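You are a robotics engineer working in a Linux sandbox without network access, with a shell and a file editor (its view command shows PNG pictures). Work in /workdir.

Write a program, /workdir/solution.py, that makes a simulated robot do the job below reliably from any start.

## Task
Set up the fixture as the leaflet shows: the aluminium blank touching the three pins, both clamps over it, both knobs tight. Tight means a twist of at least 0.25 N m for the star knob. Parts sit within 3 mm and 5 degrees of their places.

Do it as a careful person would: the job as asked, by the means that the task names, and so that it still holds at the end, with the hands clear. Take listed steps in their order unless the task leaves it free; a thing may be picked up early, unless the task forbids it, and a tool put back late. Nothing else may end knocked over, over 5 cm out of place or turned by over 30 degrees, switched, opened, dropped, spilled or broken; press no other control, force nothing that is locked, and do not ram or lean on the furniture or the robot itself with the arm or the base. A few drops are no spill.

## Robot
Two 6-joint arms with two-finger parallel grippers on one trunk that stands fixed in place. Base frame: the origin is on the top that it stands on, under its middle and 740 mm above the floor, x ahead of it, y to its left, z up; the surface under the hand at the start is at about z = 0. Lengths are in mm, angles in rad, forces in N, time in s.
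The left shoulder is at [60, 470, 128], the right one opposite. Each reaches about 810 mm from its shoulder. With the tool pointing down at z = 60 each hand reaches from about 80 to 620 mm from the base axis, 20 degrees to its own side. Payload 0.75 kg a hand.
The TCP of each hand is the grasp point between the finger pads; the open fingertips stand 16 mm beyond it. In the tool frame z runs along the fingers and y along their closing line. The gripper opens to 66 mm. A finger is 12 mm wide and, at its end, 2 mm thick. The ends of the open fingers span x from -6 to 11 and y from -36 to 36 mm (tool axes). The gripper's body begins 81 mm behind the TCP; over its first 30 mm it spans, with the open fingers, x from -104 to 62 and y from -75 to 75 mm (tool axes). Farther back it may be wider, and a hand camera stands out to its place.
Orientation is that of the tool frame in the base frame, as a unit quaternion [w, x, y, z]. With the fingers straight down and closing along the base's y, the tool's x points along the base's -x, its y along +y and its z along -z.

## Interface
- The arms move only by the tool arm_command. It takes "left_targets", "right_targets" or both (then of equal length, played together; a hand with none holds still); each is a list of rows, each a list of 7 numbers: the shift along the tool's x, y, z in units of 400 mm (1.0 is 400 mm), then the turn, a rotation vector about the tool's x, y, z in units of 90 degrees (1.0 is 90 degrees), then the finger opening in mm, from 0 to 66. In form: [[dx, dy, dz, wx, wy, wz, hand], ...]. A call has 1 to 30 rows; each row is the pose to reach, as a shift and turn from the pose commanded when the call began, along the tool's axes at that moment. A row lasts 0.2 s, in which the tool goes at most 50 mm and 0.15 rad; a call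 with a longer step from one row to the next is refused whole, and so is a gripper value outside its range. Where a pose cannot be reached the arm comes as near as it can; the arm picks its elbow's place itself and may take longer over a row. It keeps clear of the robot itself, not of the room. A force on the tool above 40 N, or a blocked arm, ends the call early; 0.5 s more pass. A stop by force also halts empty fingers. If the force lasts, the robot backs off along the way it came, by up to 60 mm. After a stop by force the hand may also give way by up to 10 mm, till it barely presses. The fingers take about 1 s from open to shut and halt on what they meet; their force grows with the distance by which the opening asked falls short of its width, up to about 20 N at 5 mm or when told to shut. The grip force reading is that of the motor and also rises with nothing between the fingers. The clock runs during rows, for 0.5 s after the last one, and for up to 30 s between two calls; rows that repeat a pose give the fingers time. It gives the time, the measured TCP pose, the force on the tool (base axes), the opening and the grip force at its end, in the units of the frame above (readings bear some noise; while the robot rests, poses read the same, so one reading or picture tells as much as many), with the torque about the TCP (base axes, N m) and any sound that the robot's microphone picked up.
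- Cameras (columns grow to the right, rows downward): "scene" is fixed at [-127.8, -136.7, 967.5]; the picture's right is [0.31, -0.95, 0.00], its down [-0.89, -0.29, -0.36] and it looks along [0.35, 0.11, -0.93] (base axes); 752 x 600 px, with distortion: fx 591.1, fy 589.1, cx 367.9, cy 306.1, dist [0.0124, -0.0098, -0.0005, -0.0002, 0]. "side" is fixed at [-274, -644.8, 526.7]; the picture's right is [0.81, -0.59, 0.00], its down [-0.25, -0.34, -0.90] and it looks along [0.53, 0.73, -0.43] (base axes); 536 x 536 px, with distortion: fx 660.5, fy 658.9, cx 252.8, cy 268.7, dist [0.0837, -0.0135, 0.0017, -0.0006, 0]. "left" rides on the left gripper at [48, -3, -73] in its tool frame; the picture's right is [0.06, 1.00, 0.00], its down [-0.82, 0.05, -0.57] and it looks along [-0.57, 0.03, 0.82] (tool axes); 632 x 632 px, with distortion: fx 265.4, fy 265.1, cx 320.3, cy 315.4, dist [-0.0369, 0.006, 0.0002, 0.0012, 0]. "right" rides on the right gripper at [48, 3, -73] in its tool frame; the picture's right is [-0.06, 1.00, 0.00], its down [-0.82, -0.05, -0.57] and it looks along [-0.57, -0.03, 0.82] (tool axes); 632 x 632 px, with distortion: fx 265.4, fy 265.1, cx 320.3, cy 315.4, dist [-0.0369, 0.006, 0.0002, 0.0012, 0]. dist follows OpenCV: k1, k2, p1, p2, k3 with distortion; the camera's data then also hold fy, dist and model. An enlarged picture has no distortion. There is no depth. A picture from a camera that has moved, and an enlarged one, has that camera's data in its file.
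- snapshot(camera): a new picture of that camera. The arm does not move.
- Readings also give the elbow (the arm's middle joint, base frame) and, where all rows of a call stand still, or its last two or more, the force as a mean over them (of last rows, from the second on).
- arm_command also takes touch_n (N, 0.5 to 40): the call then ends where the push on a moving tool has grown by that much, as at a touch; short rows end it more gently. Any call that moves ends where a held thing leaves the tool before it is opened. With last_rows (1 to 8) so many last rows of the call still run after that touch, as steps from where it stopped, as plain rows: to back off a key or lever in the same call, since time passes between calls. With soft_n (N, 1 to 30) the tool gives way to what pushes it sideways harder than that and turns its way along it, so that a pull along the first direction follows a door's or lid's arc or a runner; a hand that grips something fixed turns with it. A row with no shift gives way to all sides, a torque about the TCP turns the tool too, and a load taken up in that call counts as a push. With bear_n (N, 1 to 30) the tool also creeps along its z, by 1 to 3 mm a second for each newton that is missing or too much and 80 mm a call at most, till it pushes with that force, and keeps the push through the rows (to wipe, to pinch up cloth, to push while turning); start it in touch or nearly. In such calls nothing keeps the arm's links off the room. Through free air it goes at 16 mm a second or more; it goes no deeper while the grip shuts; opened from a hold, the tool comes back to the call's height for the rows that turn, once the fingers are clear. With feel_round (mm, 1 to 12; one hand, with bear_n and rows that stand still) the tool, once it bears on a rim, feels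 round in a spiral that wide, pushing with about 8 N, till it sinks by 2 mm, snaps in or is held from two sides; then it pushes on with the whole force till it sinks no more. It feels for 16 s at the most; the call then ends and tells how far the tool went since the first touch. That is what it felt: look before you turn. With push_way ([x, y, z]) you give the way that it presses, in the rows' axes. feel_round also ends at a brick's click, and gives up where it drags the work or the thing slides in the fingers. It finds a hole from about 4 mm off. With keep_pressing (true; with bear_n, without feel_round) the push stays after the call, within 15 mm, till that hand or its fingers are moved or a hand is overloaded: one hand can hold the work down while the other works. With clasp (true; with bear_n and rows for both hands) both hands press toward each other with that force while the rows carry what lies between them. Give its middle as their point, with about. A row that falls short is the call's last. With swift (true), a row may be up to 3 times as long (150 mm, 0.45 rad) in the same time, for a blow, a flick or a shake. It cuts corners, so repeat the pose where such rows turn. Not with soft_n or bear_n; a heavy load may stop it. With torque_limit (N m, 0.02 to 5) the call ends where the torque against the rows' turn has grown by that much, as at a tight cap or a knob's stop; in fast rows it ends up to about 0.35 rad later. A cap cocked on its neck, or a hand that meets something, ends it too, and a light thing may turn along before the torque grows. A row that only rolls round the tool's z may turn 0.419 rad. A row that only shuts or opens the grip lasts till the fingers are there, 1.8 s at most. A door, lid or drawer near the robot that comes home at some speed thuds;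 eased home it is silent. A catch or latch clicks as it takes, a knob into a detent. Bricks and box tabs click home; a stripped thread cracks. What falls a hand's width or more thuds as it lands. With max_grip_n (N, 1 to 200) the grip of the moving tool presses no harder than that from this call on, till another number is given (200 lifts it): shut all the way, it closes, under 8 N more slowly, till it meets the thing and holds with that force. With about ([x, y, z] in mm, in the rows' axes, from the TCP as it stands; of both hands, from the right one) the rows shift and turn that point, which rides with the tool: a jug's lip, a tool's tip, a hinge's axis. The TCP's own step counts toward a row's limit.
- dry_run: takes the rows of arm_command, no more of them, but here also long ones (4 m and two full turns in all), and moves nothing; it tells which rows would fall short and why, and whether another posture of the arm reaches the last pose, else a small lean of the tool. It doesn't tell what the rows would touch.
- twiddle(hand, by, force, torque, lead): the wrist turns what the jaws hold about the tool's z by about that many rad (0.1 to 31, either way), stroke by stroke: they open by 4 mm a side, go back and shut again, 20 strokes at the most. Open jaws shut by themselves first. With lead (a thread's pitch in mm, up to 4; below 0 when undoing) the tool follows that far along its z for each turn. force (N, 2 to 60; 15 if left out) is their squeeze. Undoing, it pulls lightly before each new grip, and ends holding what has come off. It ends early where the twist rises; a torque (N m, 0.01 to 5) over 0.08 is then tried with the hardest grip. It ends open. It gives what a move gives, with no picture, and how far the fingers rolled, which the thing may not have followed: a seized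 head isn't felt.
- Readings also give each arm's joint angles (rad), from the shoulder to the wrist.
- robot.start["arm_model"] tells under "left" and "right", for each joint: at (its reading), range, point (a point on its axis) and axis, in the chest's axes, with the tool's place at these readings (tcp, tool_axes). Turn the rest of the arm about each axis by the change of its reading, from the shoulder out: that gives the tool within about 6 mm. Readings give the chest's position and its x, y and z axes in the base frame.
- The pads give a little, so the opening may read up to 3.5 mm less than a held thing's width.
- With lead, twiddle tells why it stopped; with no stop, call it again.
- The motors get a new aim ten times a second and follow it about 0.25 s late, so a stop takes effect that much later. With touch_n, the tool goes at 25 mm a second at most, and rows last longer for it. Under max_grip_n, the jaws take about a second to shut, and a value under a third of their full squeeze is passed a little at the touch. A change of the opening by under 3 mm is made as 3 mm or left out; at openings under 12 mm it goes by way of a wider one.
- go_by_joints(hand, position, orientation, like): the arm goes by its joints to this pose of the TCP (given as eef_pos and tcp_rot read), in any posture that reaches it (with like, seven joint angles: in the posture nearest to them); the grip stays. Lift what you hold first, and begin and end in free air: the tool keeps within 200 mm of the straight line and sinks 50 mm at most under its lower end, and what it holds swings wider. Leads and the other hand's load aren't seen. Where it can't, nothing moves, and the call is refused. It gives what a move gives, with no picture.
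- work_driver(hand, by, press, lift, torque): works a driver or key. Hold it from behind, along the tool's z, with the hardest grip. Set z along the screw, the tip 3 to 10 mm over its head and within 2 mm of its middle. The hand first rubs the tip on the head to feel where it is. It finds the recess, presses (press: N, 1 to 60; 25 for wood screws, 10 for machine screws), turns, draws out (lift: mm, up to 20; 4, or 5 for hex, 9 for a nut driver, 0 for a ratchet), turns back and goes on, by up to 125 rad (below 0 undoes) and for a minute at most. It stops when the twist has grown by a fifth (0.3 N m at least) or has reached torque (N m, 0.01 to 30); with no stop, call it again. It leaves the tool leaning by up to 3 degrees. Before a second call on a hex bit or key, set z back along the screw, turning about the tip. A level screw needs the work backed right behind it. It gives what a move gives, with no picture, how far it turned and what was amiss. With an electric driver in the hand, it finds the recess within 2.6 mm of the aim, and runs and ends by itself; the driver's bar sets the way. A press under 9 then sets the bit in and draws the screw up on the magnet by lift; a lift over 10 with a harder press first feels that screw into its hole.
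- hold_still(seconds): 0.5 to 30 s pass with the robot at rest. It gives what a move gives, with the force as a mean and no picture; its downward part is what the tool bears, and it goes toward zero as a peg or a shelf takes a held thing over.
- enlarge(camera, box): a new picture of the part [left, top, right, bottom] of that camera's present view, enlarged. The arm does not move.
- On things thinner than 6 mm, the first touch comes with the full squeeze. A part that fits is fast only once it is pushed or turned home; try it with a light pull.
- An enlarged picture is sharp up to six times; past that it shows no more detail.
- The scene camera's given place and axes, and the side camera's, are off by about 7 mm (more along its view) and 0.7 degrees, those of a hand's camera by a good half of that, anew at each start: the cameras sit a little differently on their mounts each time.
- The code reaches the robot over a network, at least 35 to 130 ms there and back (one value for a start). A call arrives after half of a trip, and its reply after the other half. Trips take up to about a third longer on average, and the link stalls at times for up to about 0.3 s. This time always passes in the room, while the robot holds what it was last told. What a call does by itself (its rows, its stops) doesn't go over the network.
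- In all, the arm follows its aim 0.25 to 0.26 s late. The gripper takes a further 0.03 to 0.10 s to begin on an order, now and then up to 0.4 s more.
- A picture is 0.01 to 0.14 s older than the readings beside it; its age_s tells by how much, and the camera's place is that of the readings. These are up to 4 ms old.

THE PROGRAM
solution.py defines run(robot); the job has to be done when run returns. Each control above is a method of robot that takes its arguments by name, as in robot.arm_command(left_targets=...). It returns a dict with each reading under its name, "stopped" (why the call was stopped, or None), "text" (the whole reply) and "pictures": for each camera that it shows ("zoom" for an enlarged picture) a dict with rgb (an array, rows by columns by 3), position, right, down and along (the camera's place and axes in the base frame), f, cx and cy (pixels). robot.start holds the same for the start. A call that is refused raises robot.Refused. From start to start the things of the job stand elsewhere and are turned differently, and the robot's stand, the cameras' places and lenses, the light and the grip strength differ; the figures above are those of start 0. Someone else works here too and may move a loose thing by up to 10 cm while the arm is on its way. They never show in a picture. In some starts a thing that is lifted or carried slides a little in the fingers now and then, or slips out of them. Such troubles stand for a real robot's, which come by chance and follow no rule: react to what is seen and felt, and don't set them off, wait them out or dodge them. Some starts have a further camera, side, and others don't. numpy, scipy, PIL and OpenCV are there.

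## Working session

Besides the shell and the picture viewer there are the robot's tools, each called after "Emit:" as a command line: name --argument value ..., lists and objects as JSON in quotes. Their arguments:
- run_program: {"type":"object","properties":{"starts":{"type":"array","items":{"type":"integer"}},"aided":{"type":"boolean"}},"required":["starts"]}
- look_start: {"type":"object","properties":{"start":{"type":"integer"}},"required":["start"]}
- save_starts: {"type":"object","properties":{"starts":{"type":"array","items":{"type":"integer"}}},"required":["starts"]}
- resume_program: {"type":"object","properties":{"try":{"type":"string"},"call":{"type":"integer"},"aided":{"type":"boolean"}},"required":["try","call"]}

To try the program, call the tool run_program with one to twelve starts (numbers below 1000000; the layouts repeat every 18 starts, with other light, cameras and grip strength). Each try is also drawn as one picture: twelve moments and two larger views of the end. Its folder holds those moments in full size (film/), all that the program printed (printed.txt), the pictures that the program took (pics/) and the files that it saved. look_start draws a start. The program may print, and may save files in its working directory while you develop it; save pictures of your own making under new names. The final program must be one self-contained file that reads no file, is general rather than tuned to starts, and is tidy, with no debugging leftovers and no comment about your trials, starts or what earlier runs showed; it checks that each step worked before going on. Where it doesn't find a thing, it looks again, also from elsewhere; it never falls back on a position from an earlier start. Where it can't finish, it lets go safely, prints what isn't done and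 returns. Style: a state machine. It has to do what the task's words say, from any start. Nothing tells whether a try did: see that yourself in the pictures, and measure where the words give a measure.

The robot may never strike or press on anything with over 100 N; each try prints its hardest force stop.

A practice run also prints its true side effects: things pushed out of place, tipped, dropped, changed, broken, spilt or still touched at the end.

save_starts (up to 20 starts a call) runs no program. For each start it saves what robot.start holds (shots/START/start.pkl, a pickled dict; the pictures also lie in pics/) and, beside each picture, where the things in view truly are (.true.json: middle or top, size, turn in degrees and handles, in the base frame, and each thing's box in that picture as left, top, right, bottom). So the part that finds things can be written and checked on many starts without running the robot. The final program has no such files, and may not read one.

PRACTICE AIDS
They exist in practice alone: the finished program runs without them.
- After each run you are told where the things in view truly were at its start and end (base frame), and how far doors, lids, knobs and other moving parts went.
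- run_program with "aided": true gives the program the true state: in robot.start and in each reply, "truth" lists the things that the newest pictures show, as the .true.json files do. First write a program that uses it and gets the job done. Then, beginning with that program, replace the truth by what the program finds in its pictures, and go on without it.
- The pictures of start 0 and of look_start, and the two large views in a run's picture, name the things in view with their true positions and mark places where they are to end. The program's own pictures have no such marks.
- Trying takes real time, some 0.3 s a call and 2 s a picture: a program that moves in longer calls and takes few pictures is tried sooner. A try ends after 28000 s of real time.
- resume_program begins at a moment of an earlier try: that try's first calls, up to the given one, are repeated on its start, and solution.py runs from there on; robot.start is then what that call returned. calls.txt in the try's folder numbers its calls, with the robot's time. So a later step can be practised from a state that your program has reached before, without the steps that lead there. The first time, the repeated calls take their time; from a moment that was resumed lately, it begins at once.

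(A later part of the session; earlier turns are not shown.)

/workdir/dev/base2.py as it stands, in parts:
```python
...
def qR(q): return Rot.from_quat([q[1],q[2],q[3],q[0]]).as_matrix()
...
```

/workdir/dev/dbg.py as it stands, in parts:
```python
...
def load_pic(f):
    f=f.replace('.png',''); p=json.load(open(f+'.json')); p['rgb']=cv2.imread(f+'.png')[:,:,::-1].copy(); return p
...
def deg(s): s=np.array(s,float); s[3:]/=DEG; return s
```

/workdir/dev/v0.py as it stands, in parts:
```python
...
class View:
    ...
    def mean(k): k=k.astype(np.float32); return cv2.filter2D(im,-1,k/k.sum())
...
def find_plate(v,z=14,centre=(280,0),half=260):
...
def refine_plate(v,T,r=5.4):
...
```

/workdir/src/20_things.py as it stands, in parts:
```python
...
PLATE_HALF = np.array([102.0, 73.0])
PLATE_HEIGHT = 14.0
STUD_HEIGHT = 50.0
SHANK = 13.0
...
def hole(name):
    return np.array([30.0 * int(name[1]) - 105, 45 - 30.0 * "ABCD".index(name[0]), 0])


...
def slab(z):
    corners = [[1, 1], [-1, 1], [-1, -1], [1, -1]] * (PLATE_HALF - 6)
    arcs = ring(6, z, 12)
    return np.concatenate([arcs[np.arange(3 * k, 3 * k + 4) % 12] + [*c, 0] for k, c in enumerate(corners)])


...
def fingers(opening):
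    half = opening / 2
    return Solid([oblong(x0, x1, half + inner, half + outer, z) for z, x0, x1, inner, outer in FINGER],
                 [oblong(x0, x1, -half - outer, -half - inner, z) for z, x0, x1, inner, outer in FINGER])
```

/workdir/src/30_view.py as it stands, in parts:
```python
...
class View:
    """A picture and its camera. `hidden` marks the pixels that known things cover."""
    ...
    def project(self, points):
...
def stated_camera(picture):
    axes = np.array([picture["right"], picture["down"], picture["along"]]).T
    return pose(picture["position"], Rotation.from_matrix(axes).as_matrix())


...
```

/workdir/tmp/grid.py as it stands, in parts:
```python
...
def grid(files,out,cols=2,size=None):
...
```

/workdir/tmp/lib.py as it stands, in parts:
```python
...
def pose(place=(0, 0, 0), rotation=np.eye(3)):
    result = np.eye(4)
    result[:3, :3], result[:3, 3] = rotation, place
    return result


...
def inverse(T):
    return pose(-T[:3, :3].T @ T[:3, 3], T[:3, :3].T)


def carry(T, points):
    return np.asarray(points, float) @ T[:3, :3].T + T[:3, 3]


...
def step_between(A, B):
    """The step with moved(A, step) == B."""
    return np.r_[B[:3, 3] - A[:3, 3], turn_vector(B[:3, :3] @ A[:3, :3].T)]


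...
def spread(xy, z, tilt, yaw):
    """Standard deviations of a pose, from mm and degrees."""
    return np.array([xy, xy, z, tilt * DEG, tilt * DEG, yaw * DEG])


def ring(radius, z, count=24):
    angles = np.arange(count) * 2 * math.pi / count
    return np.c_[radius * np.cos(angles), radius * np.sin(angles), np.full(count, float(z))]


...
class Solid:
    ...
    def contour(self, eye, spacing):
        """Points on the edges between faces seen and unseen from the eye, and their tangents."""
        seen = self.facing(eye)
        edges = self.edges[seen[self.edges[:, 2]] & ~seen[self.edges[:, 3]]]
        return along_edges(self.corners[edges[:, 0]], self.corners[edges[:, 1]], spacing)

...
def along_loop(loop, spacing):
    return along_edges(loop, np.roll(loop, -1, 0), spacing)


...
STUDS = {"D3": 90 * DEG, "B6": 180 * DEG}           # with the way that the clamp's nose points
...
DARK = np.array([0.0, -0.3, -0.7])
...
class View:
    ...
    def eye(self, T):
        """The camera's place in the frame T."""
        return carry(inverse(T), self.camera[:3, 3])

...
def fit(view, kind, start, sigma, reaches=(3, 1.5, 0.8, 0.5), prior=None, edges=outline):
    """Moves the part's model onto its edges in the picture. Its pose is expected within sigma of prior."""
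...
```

```bash
cd /workdir && cat shots/0/pics/000_scene.true.json | head -c 3500; echo; cat tmp/t1.py; cat tmp/an4.py; ls runs/004_start0 runs/005_start0; ls runs/005_start0/pics | grep png | tr '\n' ' '
```

```text
{"time_s": 0.0, "things": [{"name": "fixture plate", "centre": [238.0, 61.0, 32.0], "size": [204.0, 146.0, 64.0], "yaw": -34.0, "tilt": 0, "foot_top_z": [0.0, 64.0], "box": [251, 230, 389, 354]}, {"name": "locating pin", "centre": [200.0, 271.0, 19.0], "size": [16.0, 16.0, 37.0], "yaw": 104.0, "tilt": 0, "foot_top_z": [0.0, 37.0], "box": [196, 264, 208, 278]}, {"name": "locating pin", "centre": [485.0, 238.0, 19.0], "size": [16.0, 16.0, 37.0], "yaw": 165.0, "tilt": 0, "foot_top_z": [0.0, 37.0]}, {"name": "locating pin", "centre": [440.0, 218.0, 19.0], "size": [16.0, 16.0, 37.0], "yaw": 159.0, "tilt": 0, "foot_top_z": [0.0, 37.0], "box": [273, 164, 283, 179]}, {"name": "aluminium blank", "centre": [423.0, 89.0, 10.0], "size": [108.0, 52.0, 20.0], "yaw": -107.0, "tilt": 0, "foot_top_z": [0.0, 20.0], "box": [308, 174, 370, 227]}, {"name": "strap clamp", "centre": [402.0, -211.0, 7.0], "size": [24.0, 70.0, 32.0], "yaw": 86.0, "tilt": 18, "foot_top_z": [-19.0, 34.0], "box": [479, 234, 504, 274]}, {"name": "strap clamp", "centre": [128.0, -132.0, 7.0], "size": [24.0, 70.0, 32.0], "yaw": -67.0, "tilt": 18, "foot_top_z": [-19.0, 34.0], "box": [397, 357, 416, 403]}, {"name": "star knob", "centre": [453.0, -90.0, 11.0], "size": [38.0, 34.0, 22.0], "yaw": -30.0, "tilt": 0, "foot_top_z": [0.0, 22.0], "box": [425, 201, 444, 222]}, {"name": "star knob", "centre": [320.0, -271.0, 11.0], "size": [38.0, 34.0, 22.0], "yaw": 33.0, "tilt": 0, "foot_top_z": [0.0, 22.0], "box": [501, 291, 524, 313]}, {"name": "clamp rest", "centre": [275.0, -145.0, 14.0], "size": [104.0, 88.0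, 28.0], "yaw": -90.0, "tilt": 0, "foot_top_z": [0.0, 28.0], "box": [401, 275, 471, 337]}, {"name": "pin rack", "centre": [248.0, 260.0, 9.0], "size": [136.0, 40.0, 18.0], "yaw": -90.0, "tilt": 0, "foot_top_z": [0.0, 18.0], "box": [180, 232, 259, 275]}, {"name": "fixture leaflet", "centre": [608.0, 19.0, 133.0], "size": [420.0, 193.0, 265.0], "yaw": -90.0, "tilt": 0, "foot_top_z": [0.0, 265.0], "box": [291, 0, 550, 204]}, {"name": "brass thumb nut", "centre": [328.0, 480.0, 8.0], "size": [24.0, 24.0, 15.0], "yaw": -90.0, "tilt": 0, "foot_top_z": [0.0, 15.0], "box": [123, 178, 138, 191]}, {"name": "flanged bush", "centre": [248.0, 480.0, 11.0], "size": [33.0, 33.0, 21.0], "yaw": -90.0, "tilt": 0, "foot_top_z": [0.0, 21.0], "box": [100, 209, 120, 228]}]}
exec(open('dev/dbg.py').read())
D='runs/003_start0/pics/'
def on(v,px,z):
    d=v.camera[:3,:3]@np.r_[(np.array(px)-v.centre)/v.focal,1]; p=v.camera[:3,3]; return p+d*(z-p[2])/d[2]
ims=[]
v=View(load_pic(D+'013_zoom')); c=on(v,[221,355],0)
s=fit(v,PIN,pose(c),spread(30,30,3,1)); print('pin',s.score,deg(step_between(pose(c),s.pose))); ims.append(draw(v,[(PIN,s.pose)],size=600))
v=View(load_pic(D+'014_zoom')); c=on(v,[270,234],22); T=level(c[0],c[1],0,-30*DEG)
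s=fit(v,KNOB,T,spread(30,30,3,10)); print('knob',s.score,deg(step_between(T,s.pose))); ims.append(draw(v,[(KNOB,s.pose)],size=600))
v=View(load_pic(D+'012_zoom')); T=CLAMP.lying('upright',0,0,23*DEG); c=on(v,[251,188],carry(T,[0,0,32])[2]); T=shifted(T,c-carry(T,[0,0,32]))
s=fit(v,CLAMP,T,spread(30,30,3,10)); print('clamp',s.score,deg(step_between(T,s.pose))); ims.append(draw(v,[(CLAMP,s.pose)],size=600))
v=View(load_pic(D+'025_right')); T=CLAMP.lying('upright',0,0,176*DEG); c=on(v,[321,277],carry(T,[0,0,32])[2]); T=shifted(T,c-carry(T,[0,0,32]))
s=fit(v,CLAMP,T,spread(30,30,5,10)); print('clamp',s.score,deg(step_between(T,s.pose))); ims.append(draw(v,[(CLAMP,s.pose)],size=600))
v=View(load_pic(D+'011_zoom')); T=level(0,0,0,-34*DEG); c=on(v,[100,226],14); T=shifted(T,c-carry(T,hole('A1')))
PLATE.rims0=PLATE.rims
def allrims(view,kind,T):
    P=[along_loop(l,1.5) for l in kind.rims]; p=np.concatenate([a for a,b in P]); return p,np.concatenate([b for a,b in P]),np.tile(LIGHT,(len(p),1))
s=fit(v,PLATE,T,spread(30,30,2,10),edges=allrims); print('plate',s.score,deg(step_between(T,s.pose))); 
im=draw(v,[(PLATE,s.pose)],zoom=2.24,box=[0,130,536,398])
for n in STUDS: cv2.polylines(im,[np.int32((v.project(carry(s.pose,ring(3.2,STUD_HEIGHT)+hole(n)))-[0,130])*2.24)],True,(0,0,255))
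cv2.polylines(im,[np.int32((v.project(carry(s.pose,slab(0)))-[0,130])*2.24)],True,(0,0,255))
cv2.imwrite('tmp/a.png',np.vstack([np.hstack([i[:600,:600] for i in ims[:3]]),np.hstack([ims[3][:600,:600],im[:600,:1200]])]))
import sys; sys.path.insert(0,'dev')
from v0 import *
from kin import *
from scipy.optimize import least_squares
np.set_printoptions(precision=2,suppress=True,linewidth=160)
out=pickle.load(open('tmp/cal.pkl','rb'))
for s in out:
  for h in ('left','right'):
    K=Kin(out[s]['start'],h); W=out[s]['W']; D=out[s][h]
    def res(x,mode):
        R=[]
        for q,camT,T,tool in D:
            M=inv(tool)@camT; p,Rr,J=K.fk(q,True)
            dq=x[:6].copy()
            if mode>=1:
                lever=J[2,:]/500   # vertical-load torque per joint
                dq=dq+x[12:18]*lever
            d=J@dq
            tt=pose(rot(d[3:])@tool[:3,:3],tool[:3,3]+d[:3])
            if mode==2: tt=pose(rot(x[21:24])@tt[:3,:3],tt[:3,3]+x[18:21])
            c=nudge(tt,x[6:12])@M; m=W@inv(T)
            a=c@inv(M); b=m@inv(M)
            R.append(np.r_[b[:3,3]-a[:3,3],np.degrees(rotvec(b[:3,:3]@a[:3,:3].T))])
        return np.array(R)
    sig=np.r_[[0.05]*6,[4]*3,[0.02]*3,[0.03]*6,[5]*3,[.05]*3]
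    for mode in (0,1,2):
        f=least_squares(lambda x:np.r_[(res(x,mode)/[.5,.5,.5,.12,.12,.12]).ravel(),x/sig],np.zeros(24),x_scale=sig,loss='soft_l1',max_nfev=15)
        x=f.x; print(s,h,mode,len(D),'rms',res(x,mode).std(0),'dq',np.degrees(x[:6]),'mount',x[6:9],np.degrees(x[9:12]))
        if mode==1: print('      flex',np.degrees(x[12:18]))
        if mode==2: print('      flex',np.degrees(x[12:18]),x[18:21],np.degrees(x[21:24]))
runs/004_start0:
calls.txt
film
film.png
log.pkl
pics
printed.txt
solution.py

runs/005_start0:
calls.txt
film
film.png
log.pkl
out.txt
pics
printed.txt
solution.py
000_left.png 000_right.png 000_scene.png 000_side.png 008_zoom.png 010_zoom.png 011_zoom.png 016_zoom.png 018_zoom.png 019_zoom.png 023_left.png 025_left.png 028_left.png 030_left.png 032_left.png 035_left.png 036_zoom.png 047_left.png 048_zoom.png 049_zoom.png 050_zoom.png 
```

View /workdir/start0/pics/000_scene.png

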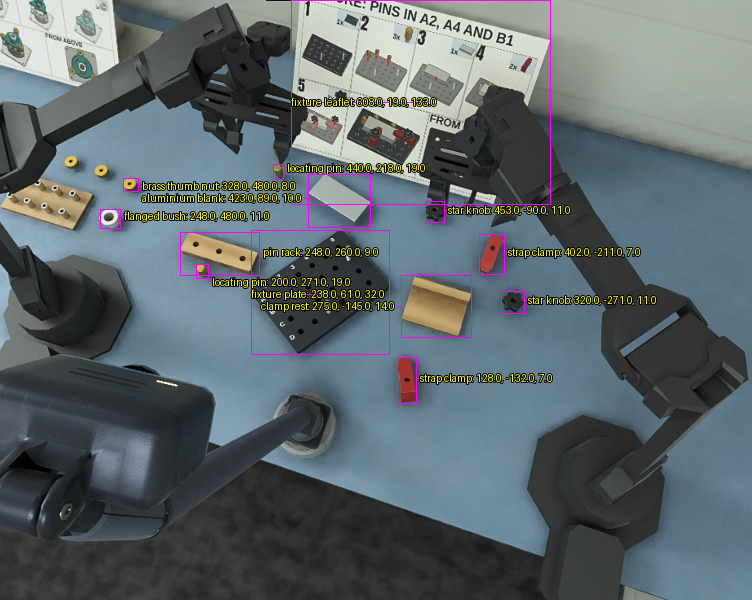

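```bash
cd /workdir && python3 tmp/grid.py tmp/a.png 3 600 runs/005_start0/pics/047_left.png runs/005_start0/pics/048_zoom.png runs/005_start0/pics/049_zoom.png runs/005_start0/pics/050_zoom.png runs/005_start0/pics/036_zoom.png runs/005_start0/pics/028_left.png; cat tmp/grid.py; cat tmp/an3.py
```

```text
import sys, cv2, numpy as np
def grid(files,out,cols=2,size=None):
    ims=[cv2.imread(f) if isinstance(f,str) else f for f in files]
    if size: ims=[cv2.resize(i,None,fx=size/max(i.shape[:2]),fy=size/max(i.shape[:2]),interpolation=cv2.INTER_AREA) for i in ims]
    h=max(i.shape[0] for i in ims);w=max(i.shape[1] for i in ims)
    rows=(len(ims)+cols-1)//cols
    o=np.zeros((rows*h,cols*w,3),np.uint8)
    for k,i in enumerate(ims):
        i=i.copy()
        if isinstance(files[k],str): cv2.putText(i,files[k].split('/')[-1][:-4],(5,18),0,0.55,(0,255,255),2)
        o[k//cols*h:k//cols*h+i.shape[0],k%cols*w:k%cols*w+i.shape[1]]=i
    cv2.imwrite(out,o)
if __name__=='__main__':
    grid(sys.argv[4:],sys.argv[1],int(sys.argv[2]),int(sys.argv[3]) or None)
import sys; sys.path.insert(0,'dev')
from v0 import *
from kin import *
import time
np.set_printoptions(precision=1,suppress=True,linewidth=160)
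out={}
for s in (0,1,5):
    L=pickle.load(open(f'runs/004_start{s}/log.pkl','rb')); st=L[0][2]
    pl=[t for t in st['truth'] if t['name']=='fixture plate'][0]
    W=pose(rot([0,0,np.radians(pl['yaw'])]),pl['centre'][:2]+[14]); out[s]=dict(W=W,start={k:v for k,v in st.items() if k!='pictures'},left=[],right=[])
    last=None
    for n,kw,r,note in L:
        if n=='arm_command': last=r
        if n=='snapshot' and kw['camera']!='scene':
            h=kw['camera']; v=View(r['pictures'][h]); f=find_plate(v)
            if f is None: print(s,h,'none'); continue
            T,rad,rms,nn=refine_plate(v,f[0])
            cam=W@inv(T); q=np.array(last[h+'_joint angles'])[IDX]
            tool=pose(qR(last[h+'_tcp_rot']),last[h+'_eef_pos']); M=inv(tool)@v.T
            tt=cam@inv(M); d=np.r_[tt[:3,3]-tool[:3,3],np.degrees(rotvec(tt[:3,:3]@tool[:3,:3].T))]
            if np.abs(d[:3]).max()<25: out[s][h].append((q,v.T,T,tool))
            if s==0 or np.abs(d[:3]).max()>25 or f[1]<2: print(s,h,'m%.1f n%d r%.2f rms%.2f w%d'%(f[1],f[2],rad,rms,nn),d,np.degrees(q))
    print(list(r.keys()))
pickle.dump(out,open('tmp/cal.pkl','wb'))
```

View /workdir/tmp/a.png

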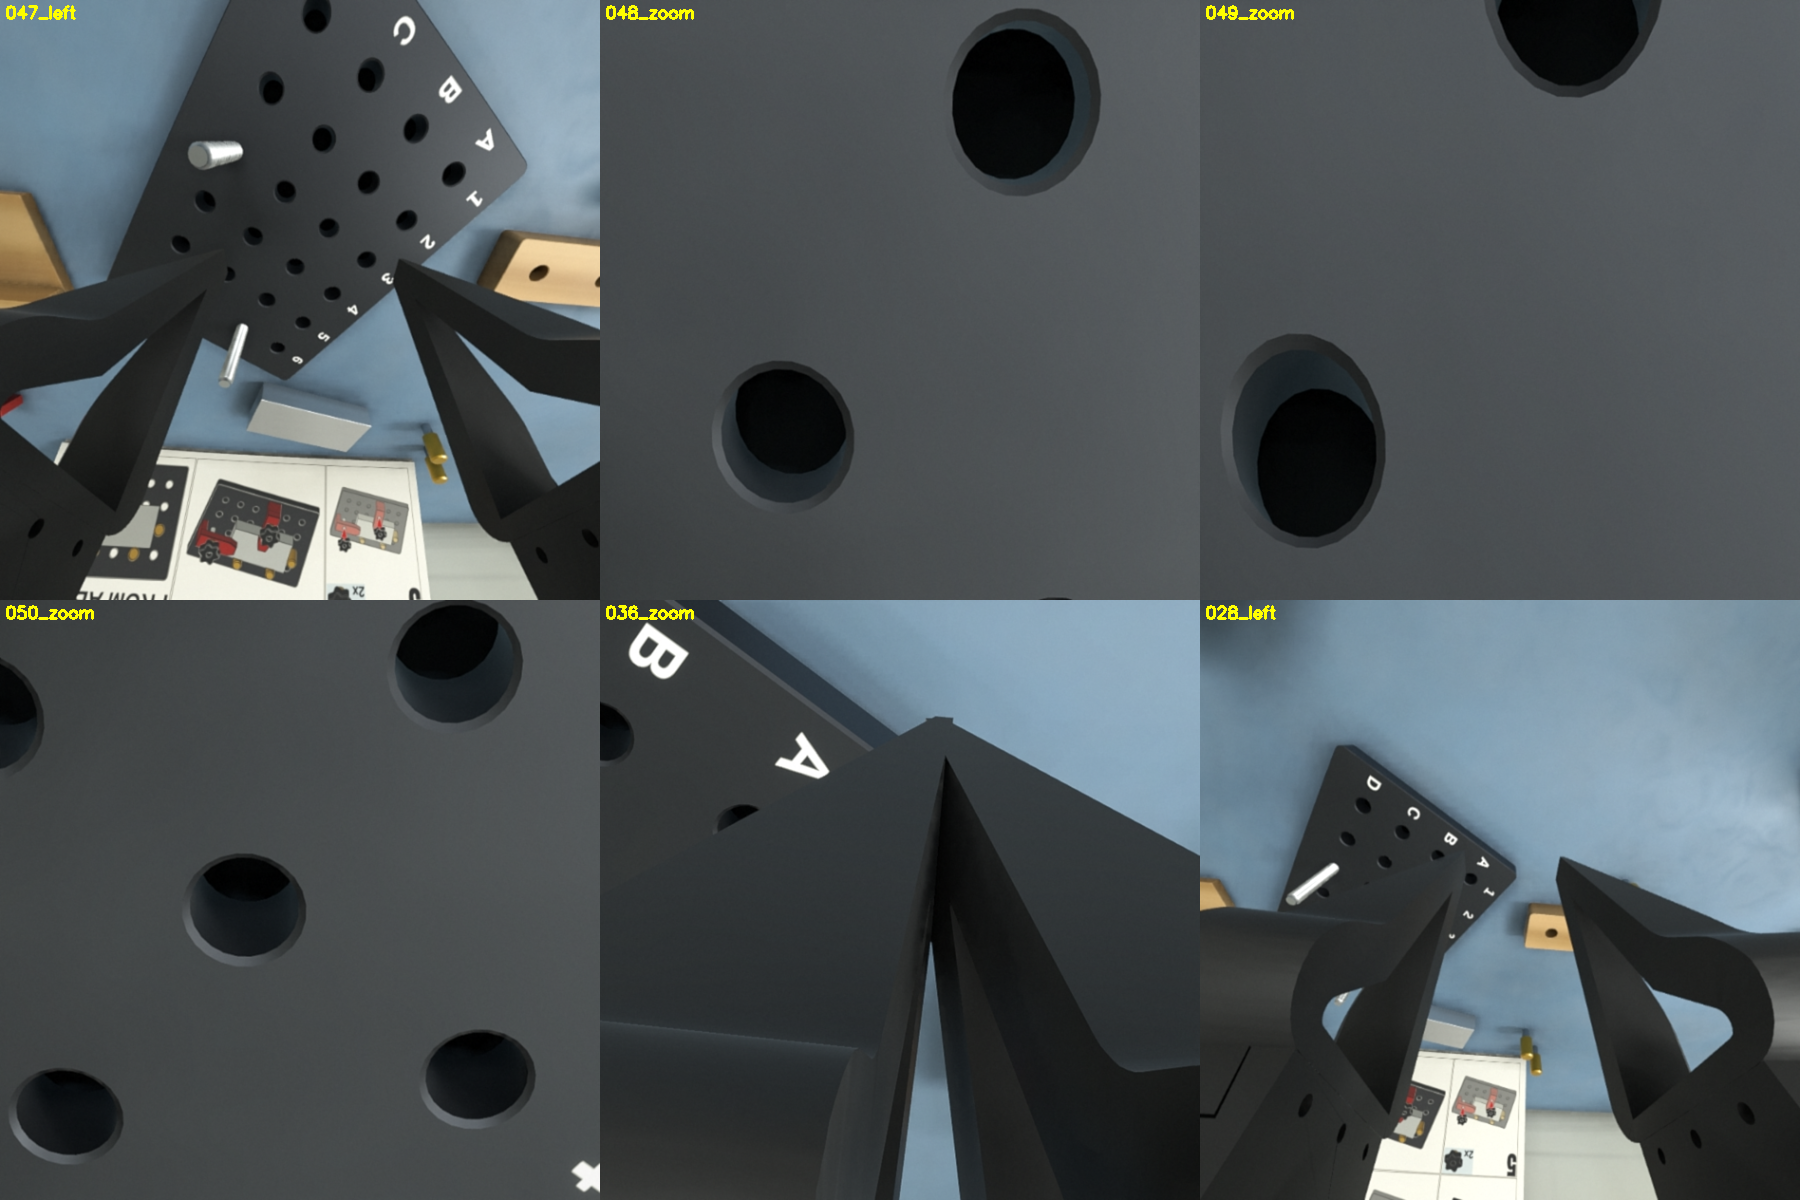

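```bash
cd /workdir && cat > tmp/t2.py <<'E'
exec(open('dev/dbg.py').read())
sys.path.insert(0,'dev'); import v0
ims=[]
for f in ['runs/005_start0/pics/047_left']+sorted(glob.glob('runs/004_start1/pics/*left.png'))[1:14:3]:
    p=load_pic(f)
    for k in ('right','down','along','position'): p[k]=np.array(p[k])
    v=v0.View(p); r=v0.find_plate(v)
    if r is None: continue
    T,rad,rms,n=v0.refine_plate(v,r[0]); 
    V=View(p,np.eye(4))
    for name in STUDS:
        c=V.project(carry(T,hole(name)+Z*48)); b=V.project(carry(T,hole(name)))
        if not (20<c[0]<610 and 20<c[1]<610): continue
        h=24; z=300/(2*h); o=c-h
        im=cv2.warpAffine(p['rgb'][:,:,::-1],np.array([[z,0,-o[0]*z],[0,z,-o[1]*z]]),(300,300),flags=cv2.INTER_CUBIC)
        for H,col in ((48,(0,0,255)),(50,(0,255,0))):
            cv2.polylines(im,[np.int32((V.project(carry(T,ring(3.0,H)+hole(name)))-o)*z*16)],True,col,1,cv2.LINE_AA,4)
        ims.append(im)
    if len(ims)<=2:
        im=cv2.resize(p['rgb'][:,:,::-1],None,fx=2,fy=2,interpolation=cv2.INTER_CUBIC)
        cv2.polylines(im,[np.int32((V.project(carry(T,along_loop(slab(0),2)[0]))*2+0.5)*16)],True,(0,0,255),1,cv2.LINE_AA,4)
        cv2.imwrite('tmp/b.png',im[:900])
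grid(ims,'tmp/a.png',5)
E
python3 tmp/t2.py
```

```text
(no output)
```

View /workdir/tmp/a.png

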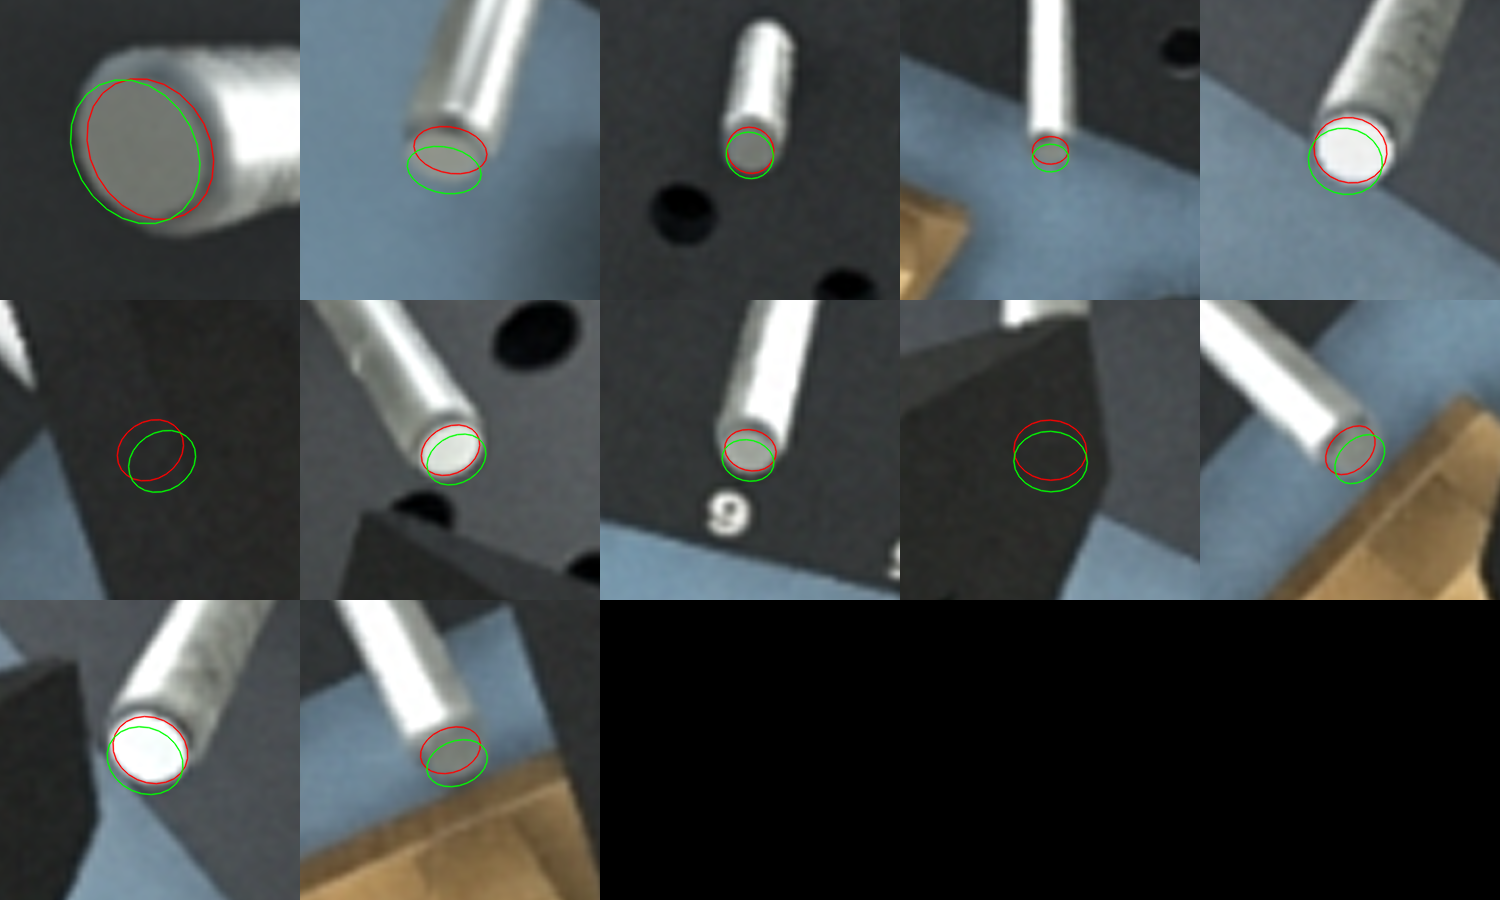

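```bash
cd /workdir && sed -i 's/^PLATE_HEIGHT = 14.0/PLATE_HEIGHT = 16.0/; s/^STUD_HEIGHT = 50.0/STUD_HEIGHT = 48.0/' src/20_things.py && cat > tmp/t3.py <<'E'
exec(open('dev/dbg.py').read())
sys.path.insert(0,'dev'); from kin import *
L=pickle.load(open('runs/005_start0/log.pkl','rb'))
print({k:np.round(v,3).tolist() for k,v in L[0][2]['arm_model']['left'].items() if not isinstance(v,str)})
ims=[];last=None
for i,(n,kw,r,note) in enumerate(L):
    if 'left_eef_pos' in r: last=r
    if n=='snapshot' and kw['camera']=='left':
        tool=pose(last['left_eef_pos'],qR(last['left_tcp_rot'])); p=r['pictures']['left']; M=inverse(tool)@stated_camera(p)
        w=last['left_grip_width']; v=View(p,M); print(i,w,M[:3,3])
        F=fingers(w); z=2.0;o=np.array([170,220])
        im=cv2.warpAffine((255*(p['rgb'][:,:,::-1]/255)**0.6).astype(np.uint8),np.array([[z,0,-o[0]*z],[0,z,-o[1]*z]]),(600,500),flags=cv2.INTER_CUBIC)
        for q in (v.project(F.contour(M[:3,3],1.5)[0])-o)*z: cv2.circle(im,tuple(np.int32(np.clip(q,-999,999)*16)),14,(0,255,0),-1,cv2.LINE_AA,4)
        ims.append(im)
grid(ims[:6],'tmp/a.png',3)
E
python3 tmp/t3.py
```

```text
Traceback (most recent call last):
  File "/workdir/tmp/t3.py", line 4, in <module>
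    print({k:np.round(v,3).tolist() for k,v in L[0][2]['arm_model']['left'].items() if not isinstance(v,str)})
             ~~~~~~~~^^^^^
numpy._core._exceptions._UFuncOutputCastingError: Cannot cast ufunc 'multiply' output from dtype('float64') to dtype('bool') with casting rule 'same_kind'
```

View /workdir/tmp/a.png

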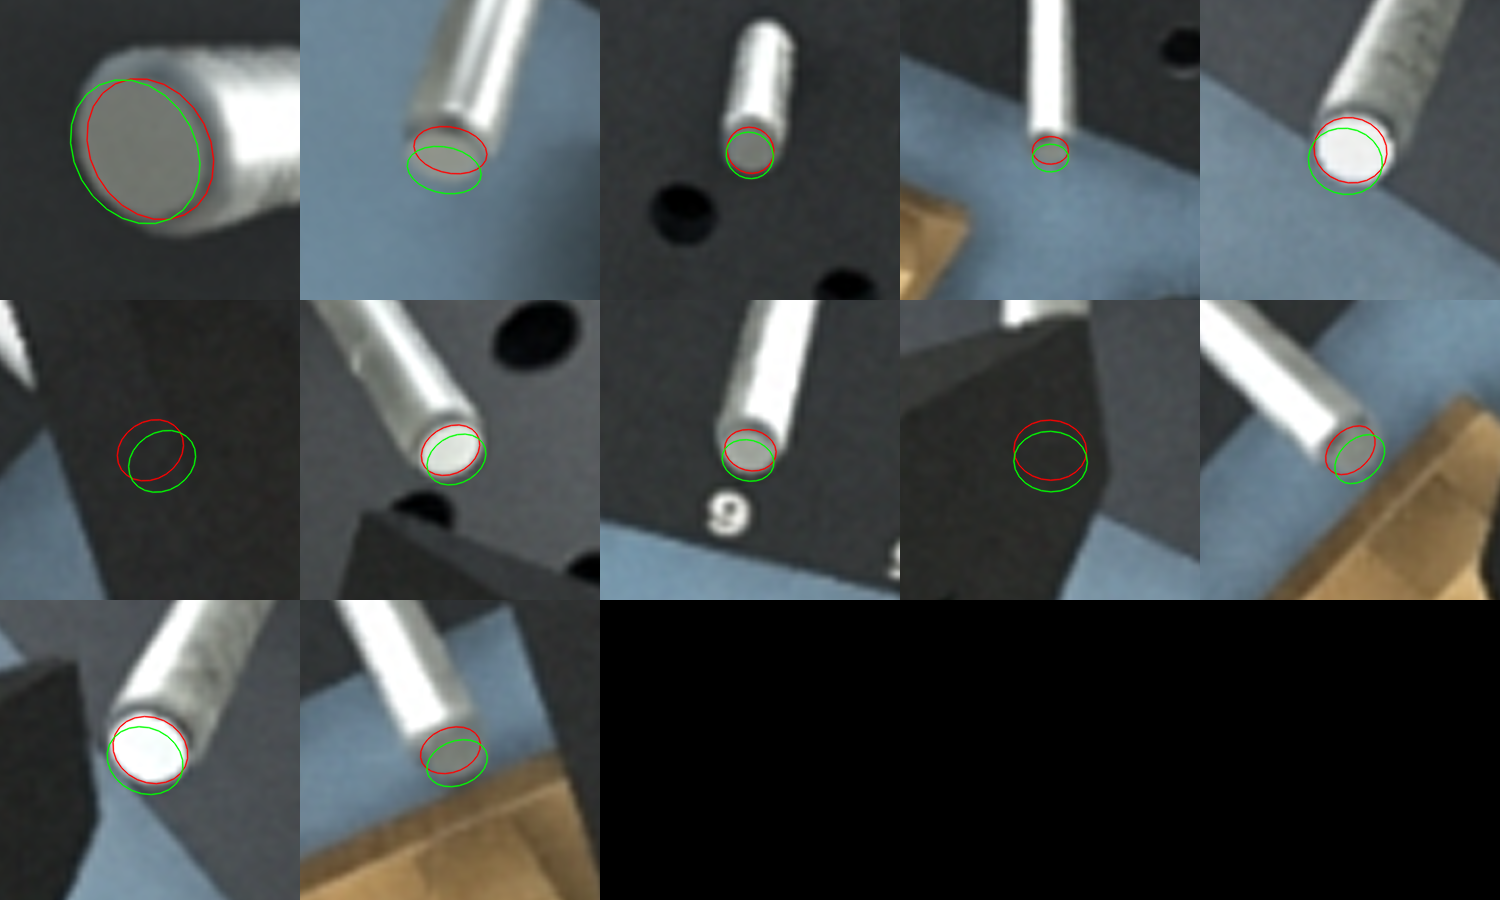

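```bash
cd /workdir && sed -i "s/^print({k:np.round.*/print(L[0][2]['arm_model']['left'])/" tmp/t3.py && python3 tmp/t3.py
```

```text
{'at': [0.88034, 0.18099, 0.0, 1.14965, 0.0, 1.83172, 0.87616], 'range': [[-3.05433, 3.05433], [-1.81514, 1.22173], [0.0, 0.0], [0.03491, 3.10669], [-3.05433, 3.05433], [-1.8326, 2.19911], [-3.05433, 3.05433]], 'point': [[60.0, 470.0, -48.0], [60.0, 470.0, 0.0], [60.0, 470.0, 0.0], [131.7, 383.2, 284.4], [255.4, 233.5, 332.0], [317.3, 158.6, 355.8], [315.9, 160.3, 251.1]], 'axis': [[0.0, 0.0, -1.0], [0.7709, 0.6369, 0.0], [0.0, 0.0, 0.0], [0.7709, 0.6369, 0.0], [-0.6186, 0.7488, -0.2378], [0.7709, 0.6369, 0.0], [0.0132, -0.016, 0.9998]], 'slides': [False, False, False, False, False, False, False], 'tcp': [314.7, 161.8, 156.1], 'tool_axes': [[-0.9999, 0.0032, 0.0125], [0.0034, 0.9999, 0.016], [-0.0124, 0.016, -0.9998]]}
19 65.9 [ 46.8   -1.75 -72.7 ]
21 50.0 [ 46.9  -1.8 -72.7]
23 35.9 [ 47.1   -1.84 -72.29]
25 24.1 [ 46.8   -1.81 -72.6 ]
27 15.9 [ 46.9   -1.85 -72.5 ]
29 0.0 [ 46.86  -2.   -72.59]
39 65.9 [ 46.82  -1.89 -72.59]
```

View /workdir/tmp/a.png

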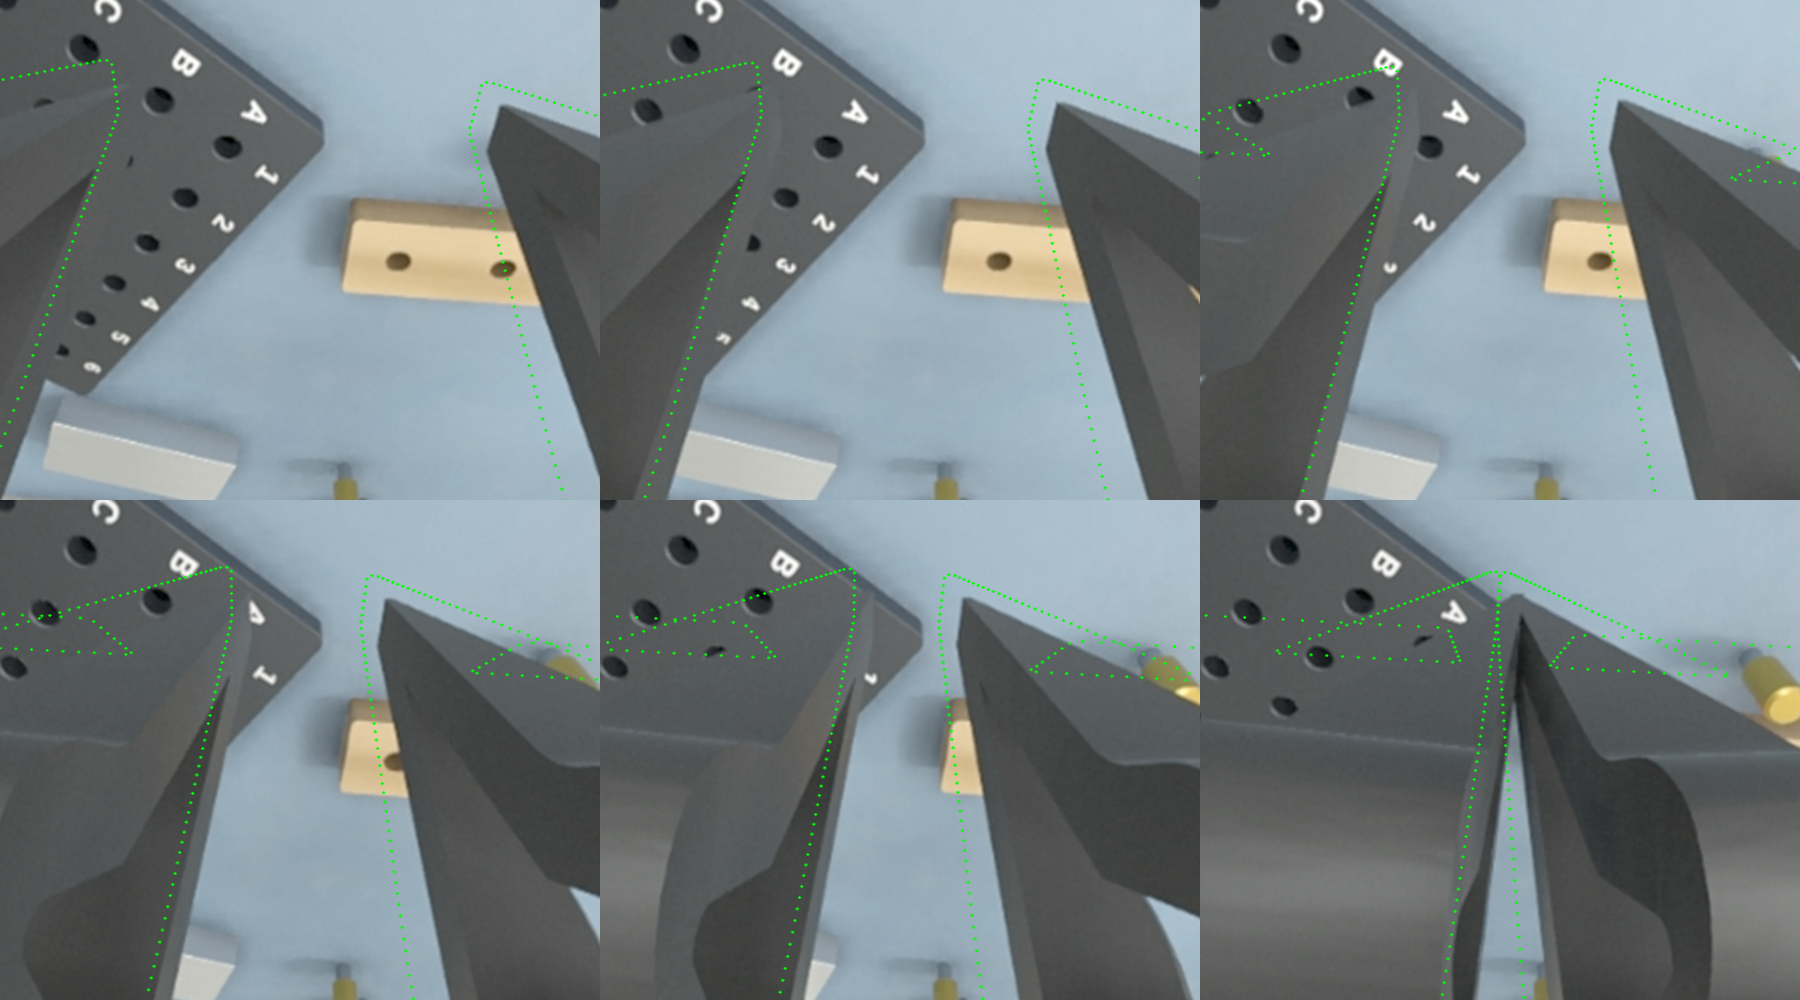

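```bash
cd /workdir && cat > tmp/t4.py <<'E'
exec(open('dev/dbg.py').read())
sys.path.insert(0,'dev'); from kin import *
def finger_edges(view, solid, T):
    p,t=solid.contour(view.eye(T),1.0); k=p[:,2]>-20
    return p[k],t[k],np.tile(DARK,(k.sum(),1))
ims=[];R=[]
for s in range(18):
    st=pickle.load(open(f'shots/{s}/start.pkl','rb'))
    for h in ('left','right'):
        tool=pose(st[h+'_eef_pos'],qR(st[h+'_tcp_rot'])); p=st['pictures'][h]; M=inverse(tool)@stated_camera(p)
        v=View(p,M); F=fingers(st[h+'_grip_width'])
        r=fit(v,F,pose(),spread(4,4,0.5,0.5),reaches=(8,5,3,1.5,0.8,0.5),edges=finger_edges)
        d=deg(step_between(pose(),r.pose)); R.append(np.r_[d,r.score]); print(s,h,M[:3,3],d,round(r.score,2))
        z=3.0;o=np.array([150,240])
        im=cv2.warpAffine((255*(p['rgb'][:,:,::-1]/255)**0.6).astype(np.uint8),np.array([[z,0,-o[0]*z],[0,z,-o[1]*z]]),(950,330),flags=cv2.INTER_CUBIC)
        for q in (v.project(carry(r.pose,finger_edges(v,F,r.pose)[0]))-o)*z: cv2.circle(im,tuple(np.int32(np.clip(q,-999,999)*16)),14,(0,255,0),-1,cv2.LINE_AA,4)
        ims.append(im)
R=np.array(R); print(R.mean(0),R.std(0))
grid(ims[:6],'tmp/a.png',2)
E
python3 tmp/t4.py
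```

```text
0 left [ 46.66  -2.12 -72.59] [-3.24  3.75 -2.95  0.14  0.25 -0.04] 0.64
0 right [ 47.16   3.24 -73.49] [-5.03  2.57 -4.63  0.08  0.64 -0.29] 0.64
1 left [ 47.57  -1.98 -72.27] [-2.36  1.3  -6.1  -0.02  0.15  0.3 ] 0.66
1 right [ 47.9    3.41 -73.3 ] [-3.89 -1.07 -3.82 -0.09  0.57 -0.  ] 0.62
2 left [ 48.7   -3.32 -72.89] [-3.64 -2.93  7.27  0.09 -0.03 -0.1 ] 0.15
2 right [ 48.47   2.65 -73.46] [ 2.17  3.4  -6.45 -0.09  0.47  0.06] 0.61
3 left [ 48.7   -2.24 -72.28] [ 3.29  0.8  -4.9   0.35  0.52 -0.48] 0.61
3 right [ 48.47   3.22 -73.28] [ 2.03  3.87  1.35  0.06  0.49 -0.35] 0.68
4 left [ 48.3   -1.93 -72.38] [ 2.96  0.02  1.37  0.05  0.23 -0.07] 0.59
4 right [ 48.15   3.45 -73.38] [-1.74 -0.72  3.5  -0.14  0.15  0.16] 0.62
5 left [ 48.55  -2.08 -72.27] [ 3.51 -2.15 -5.89  0.1   0.42  0.11] 0.66
5 right [ 48.37   3.25 -73.15] [ 1.33  2.04 -8.2  -0.07  0.53 -0.03] 0.61
6 left [ 47.36  -3.82 -72.61] [-4.13 -4.65  2.68 -0.18  0.26  0.53] 0.7
6 right [ 47.01   2.26 -73.2 ] [ 0.14 -2.58 -1.53  0.06  0.09 -0.18] 0.65
7 left [ 47.61  -2.21 -72.78] [-4.05  3.4  -3.49  0.    0.59 -0.14] 0.54
7 right [ 47.59   3.6  -73.42] [-5.01  5.36 -2.43  0.73  0.18 -0.75] 0.59
8 left [ 48.27  -1.73 -72.56] [-2.68  2.18  1.61  0.06  0.52  0.01] 0.65
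8 right [ 48.35   3.91 -73.29] [-1.28  3.98 -0.31  0.15  0.43 -0.33] 0.65
9 left [ 46.51  -2.43 -72.5 ] [-1.91  3.17 -4.16 -0.03  0.31  0.17] 0.64
9 right [ 46.89   3.16 -73.48] [-1.28  0.32 -1.48  0.2   0.48 -0.53] 0.62
10 left [ 47.01  -2.47 -72.6 ] [-3.29 -0.14  2.85 -0.44 -0.23  0.77] 0.46
10 right [ 47.15   3.34 -73.39] [ 6.62  1.59 -9.96 -0.05  0.69  0.39] 0.65
11 left [ 45.    -1.58 -68.82] [-7.34 -2.52 21.74 -0.44  0.05  0.53] 0.28
11 right [ 47.6    3.55 -73.31] [ 2.63  1.52 -3.11  0.58  0.04 -1.24] 0.6
12 left [ 48.69  -3.47 -72.6 ] [-0.96 -2.33 -1.84 -0.07  0.56  0.31] 0.63
12 right [ 48.01   2.47 -72.99] [-4.49  1.08  5.44  0.03  0.41 -0.11] 0.62
13 left [ 48.6   -3.58 -72.6 ] [-5.35 -6.96 -4.7   0.19  0.28 -0.03] 0.63
13 right [ 48.26   2.26 -73.28] [ 1.78  6.57 -7.26 -0.22  0.53  0.22] 0.66
14 left [ 46.99  -4.02 -72.32] [ 3.28 -2.7  -2.89  0.05  0.59  0.09] 0.67
14 right [ 47.13   2.36 -73.26] [ 0.22 -1.84 -5.9  -0.04  0.06 -0.1 ] 0.63
15 left [ 49.11  -2.53 -72.47] [ 4.07 -2.56 -8.12 -0.11  0.3   0.32] 0.64
15 right [ 48.61   2.91 -73.37] [-0.03  4.99 -8.41 -0.07  0.42 -0.08] 0.69
16 left [ 49.02  -2.01 -72.44] [-2.24  1.98 -1.6   0.05  0.86 -0.03] 0.64
16 right [ 48.51   2.87 -73.2 ] [-0.26  0.21 -2.26  0.14  0.56 -0.13] 0.6
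17 left [ 45.22  -3.99 -68.06] [-4.98 -6.28  4.62 -0.27  0.26  0.6 ] 0.55
17 right [ 48.02   2.06 -73.37] [-3.25 -4.34 -1.86  0.23  0.41 -0.39] 0.61
[-1.07  0.29 -1.72  0.03  0.36 -0.02  0.6 ] [3.26 3.24 5.7  0.22 0.23 0.38 0.1 ]
```

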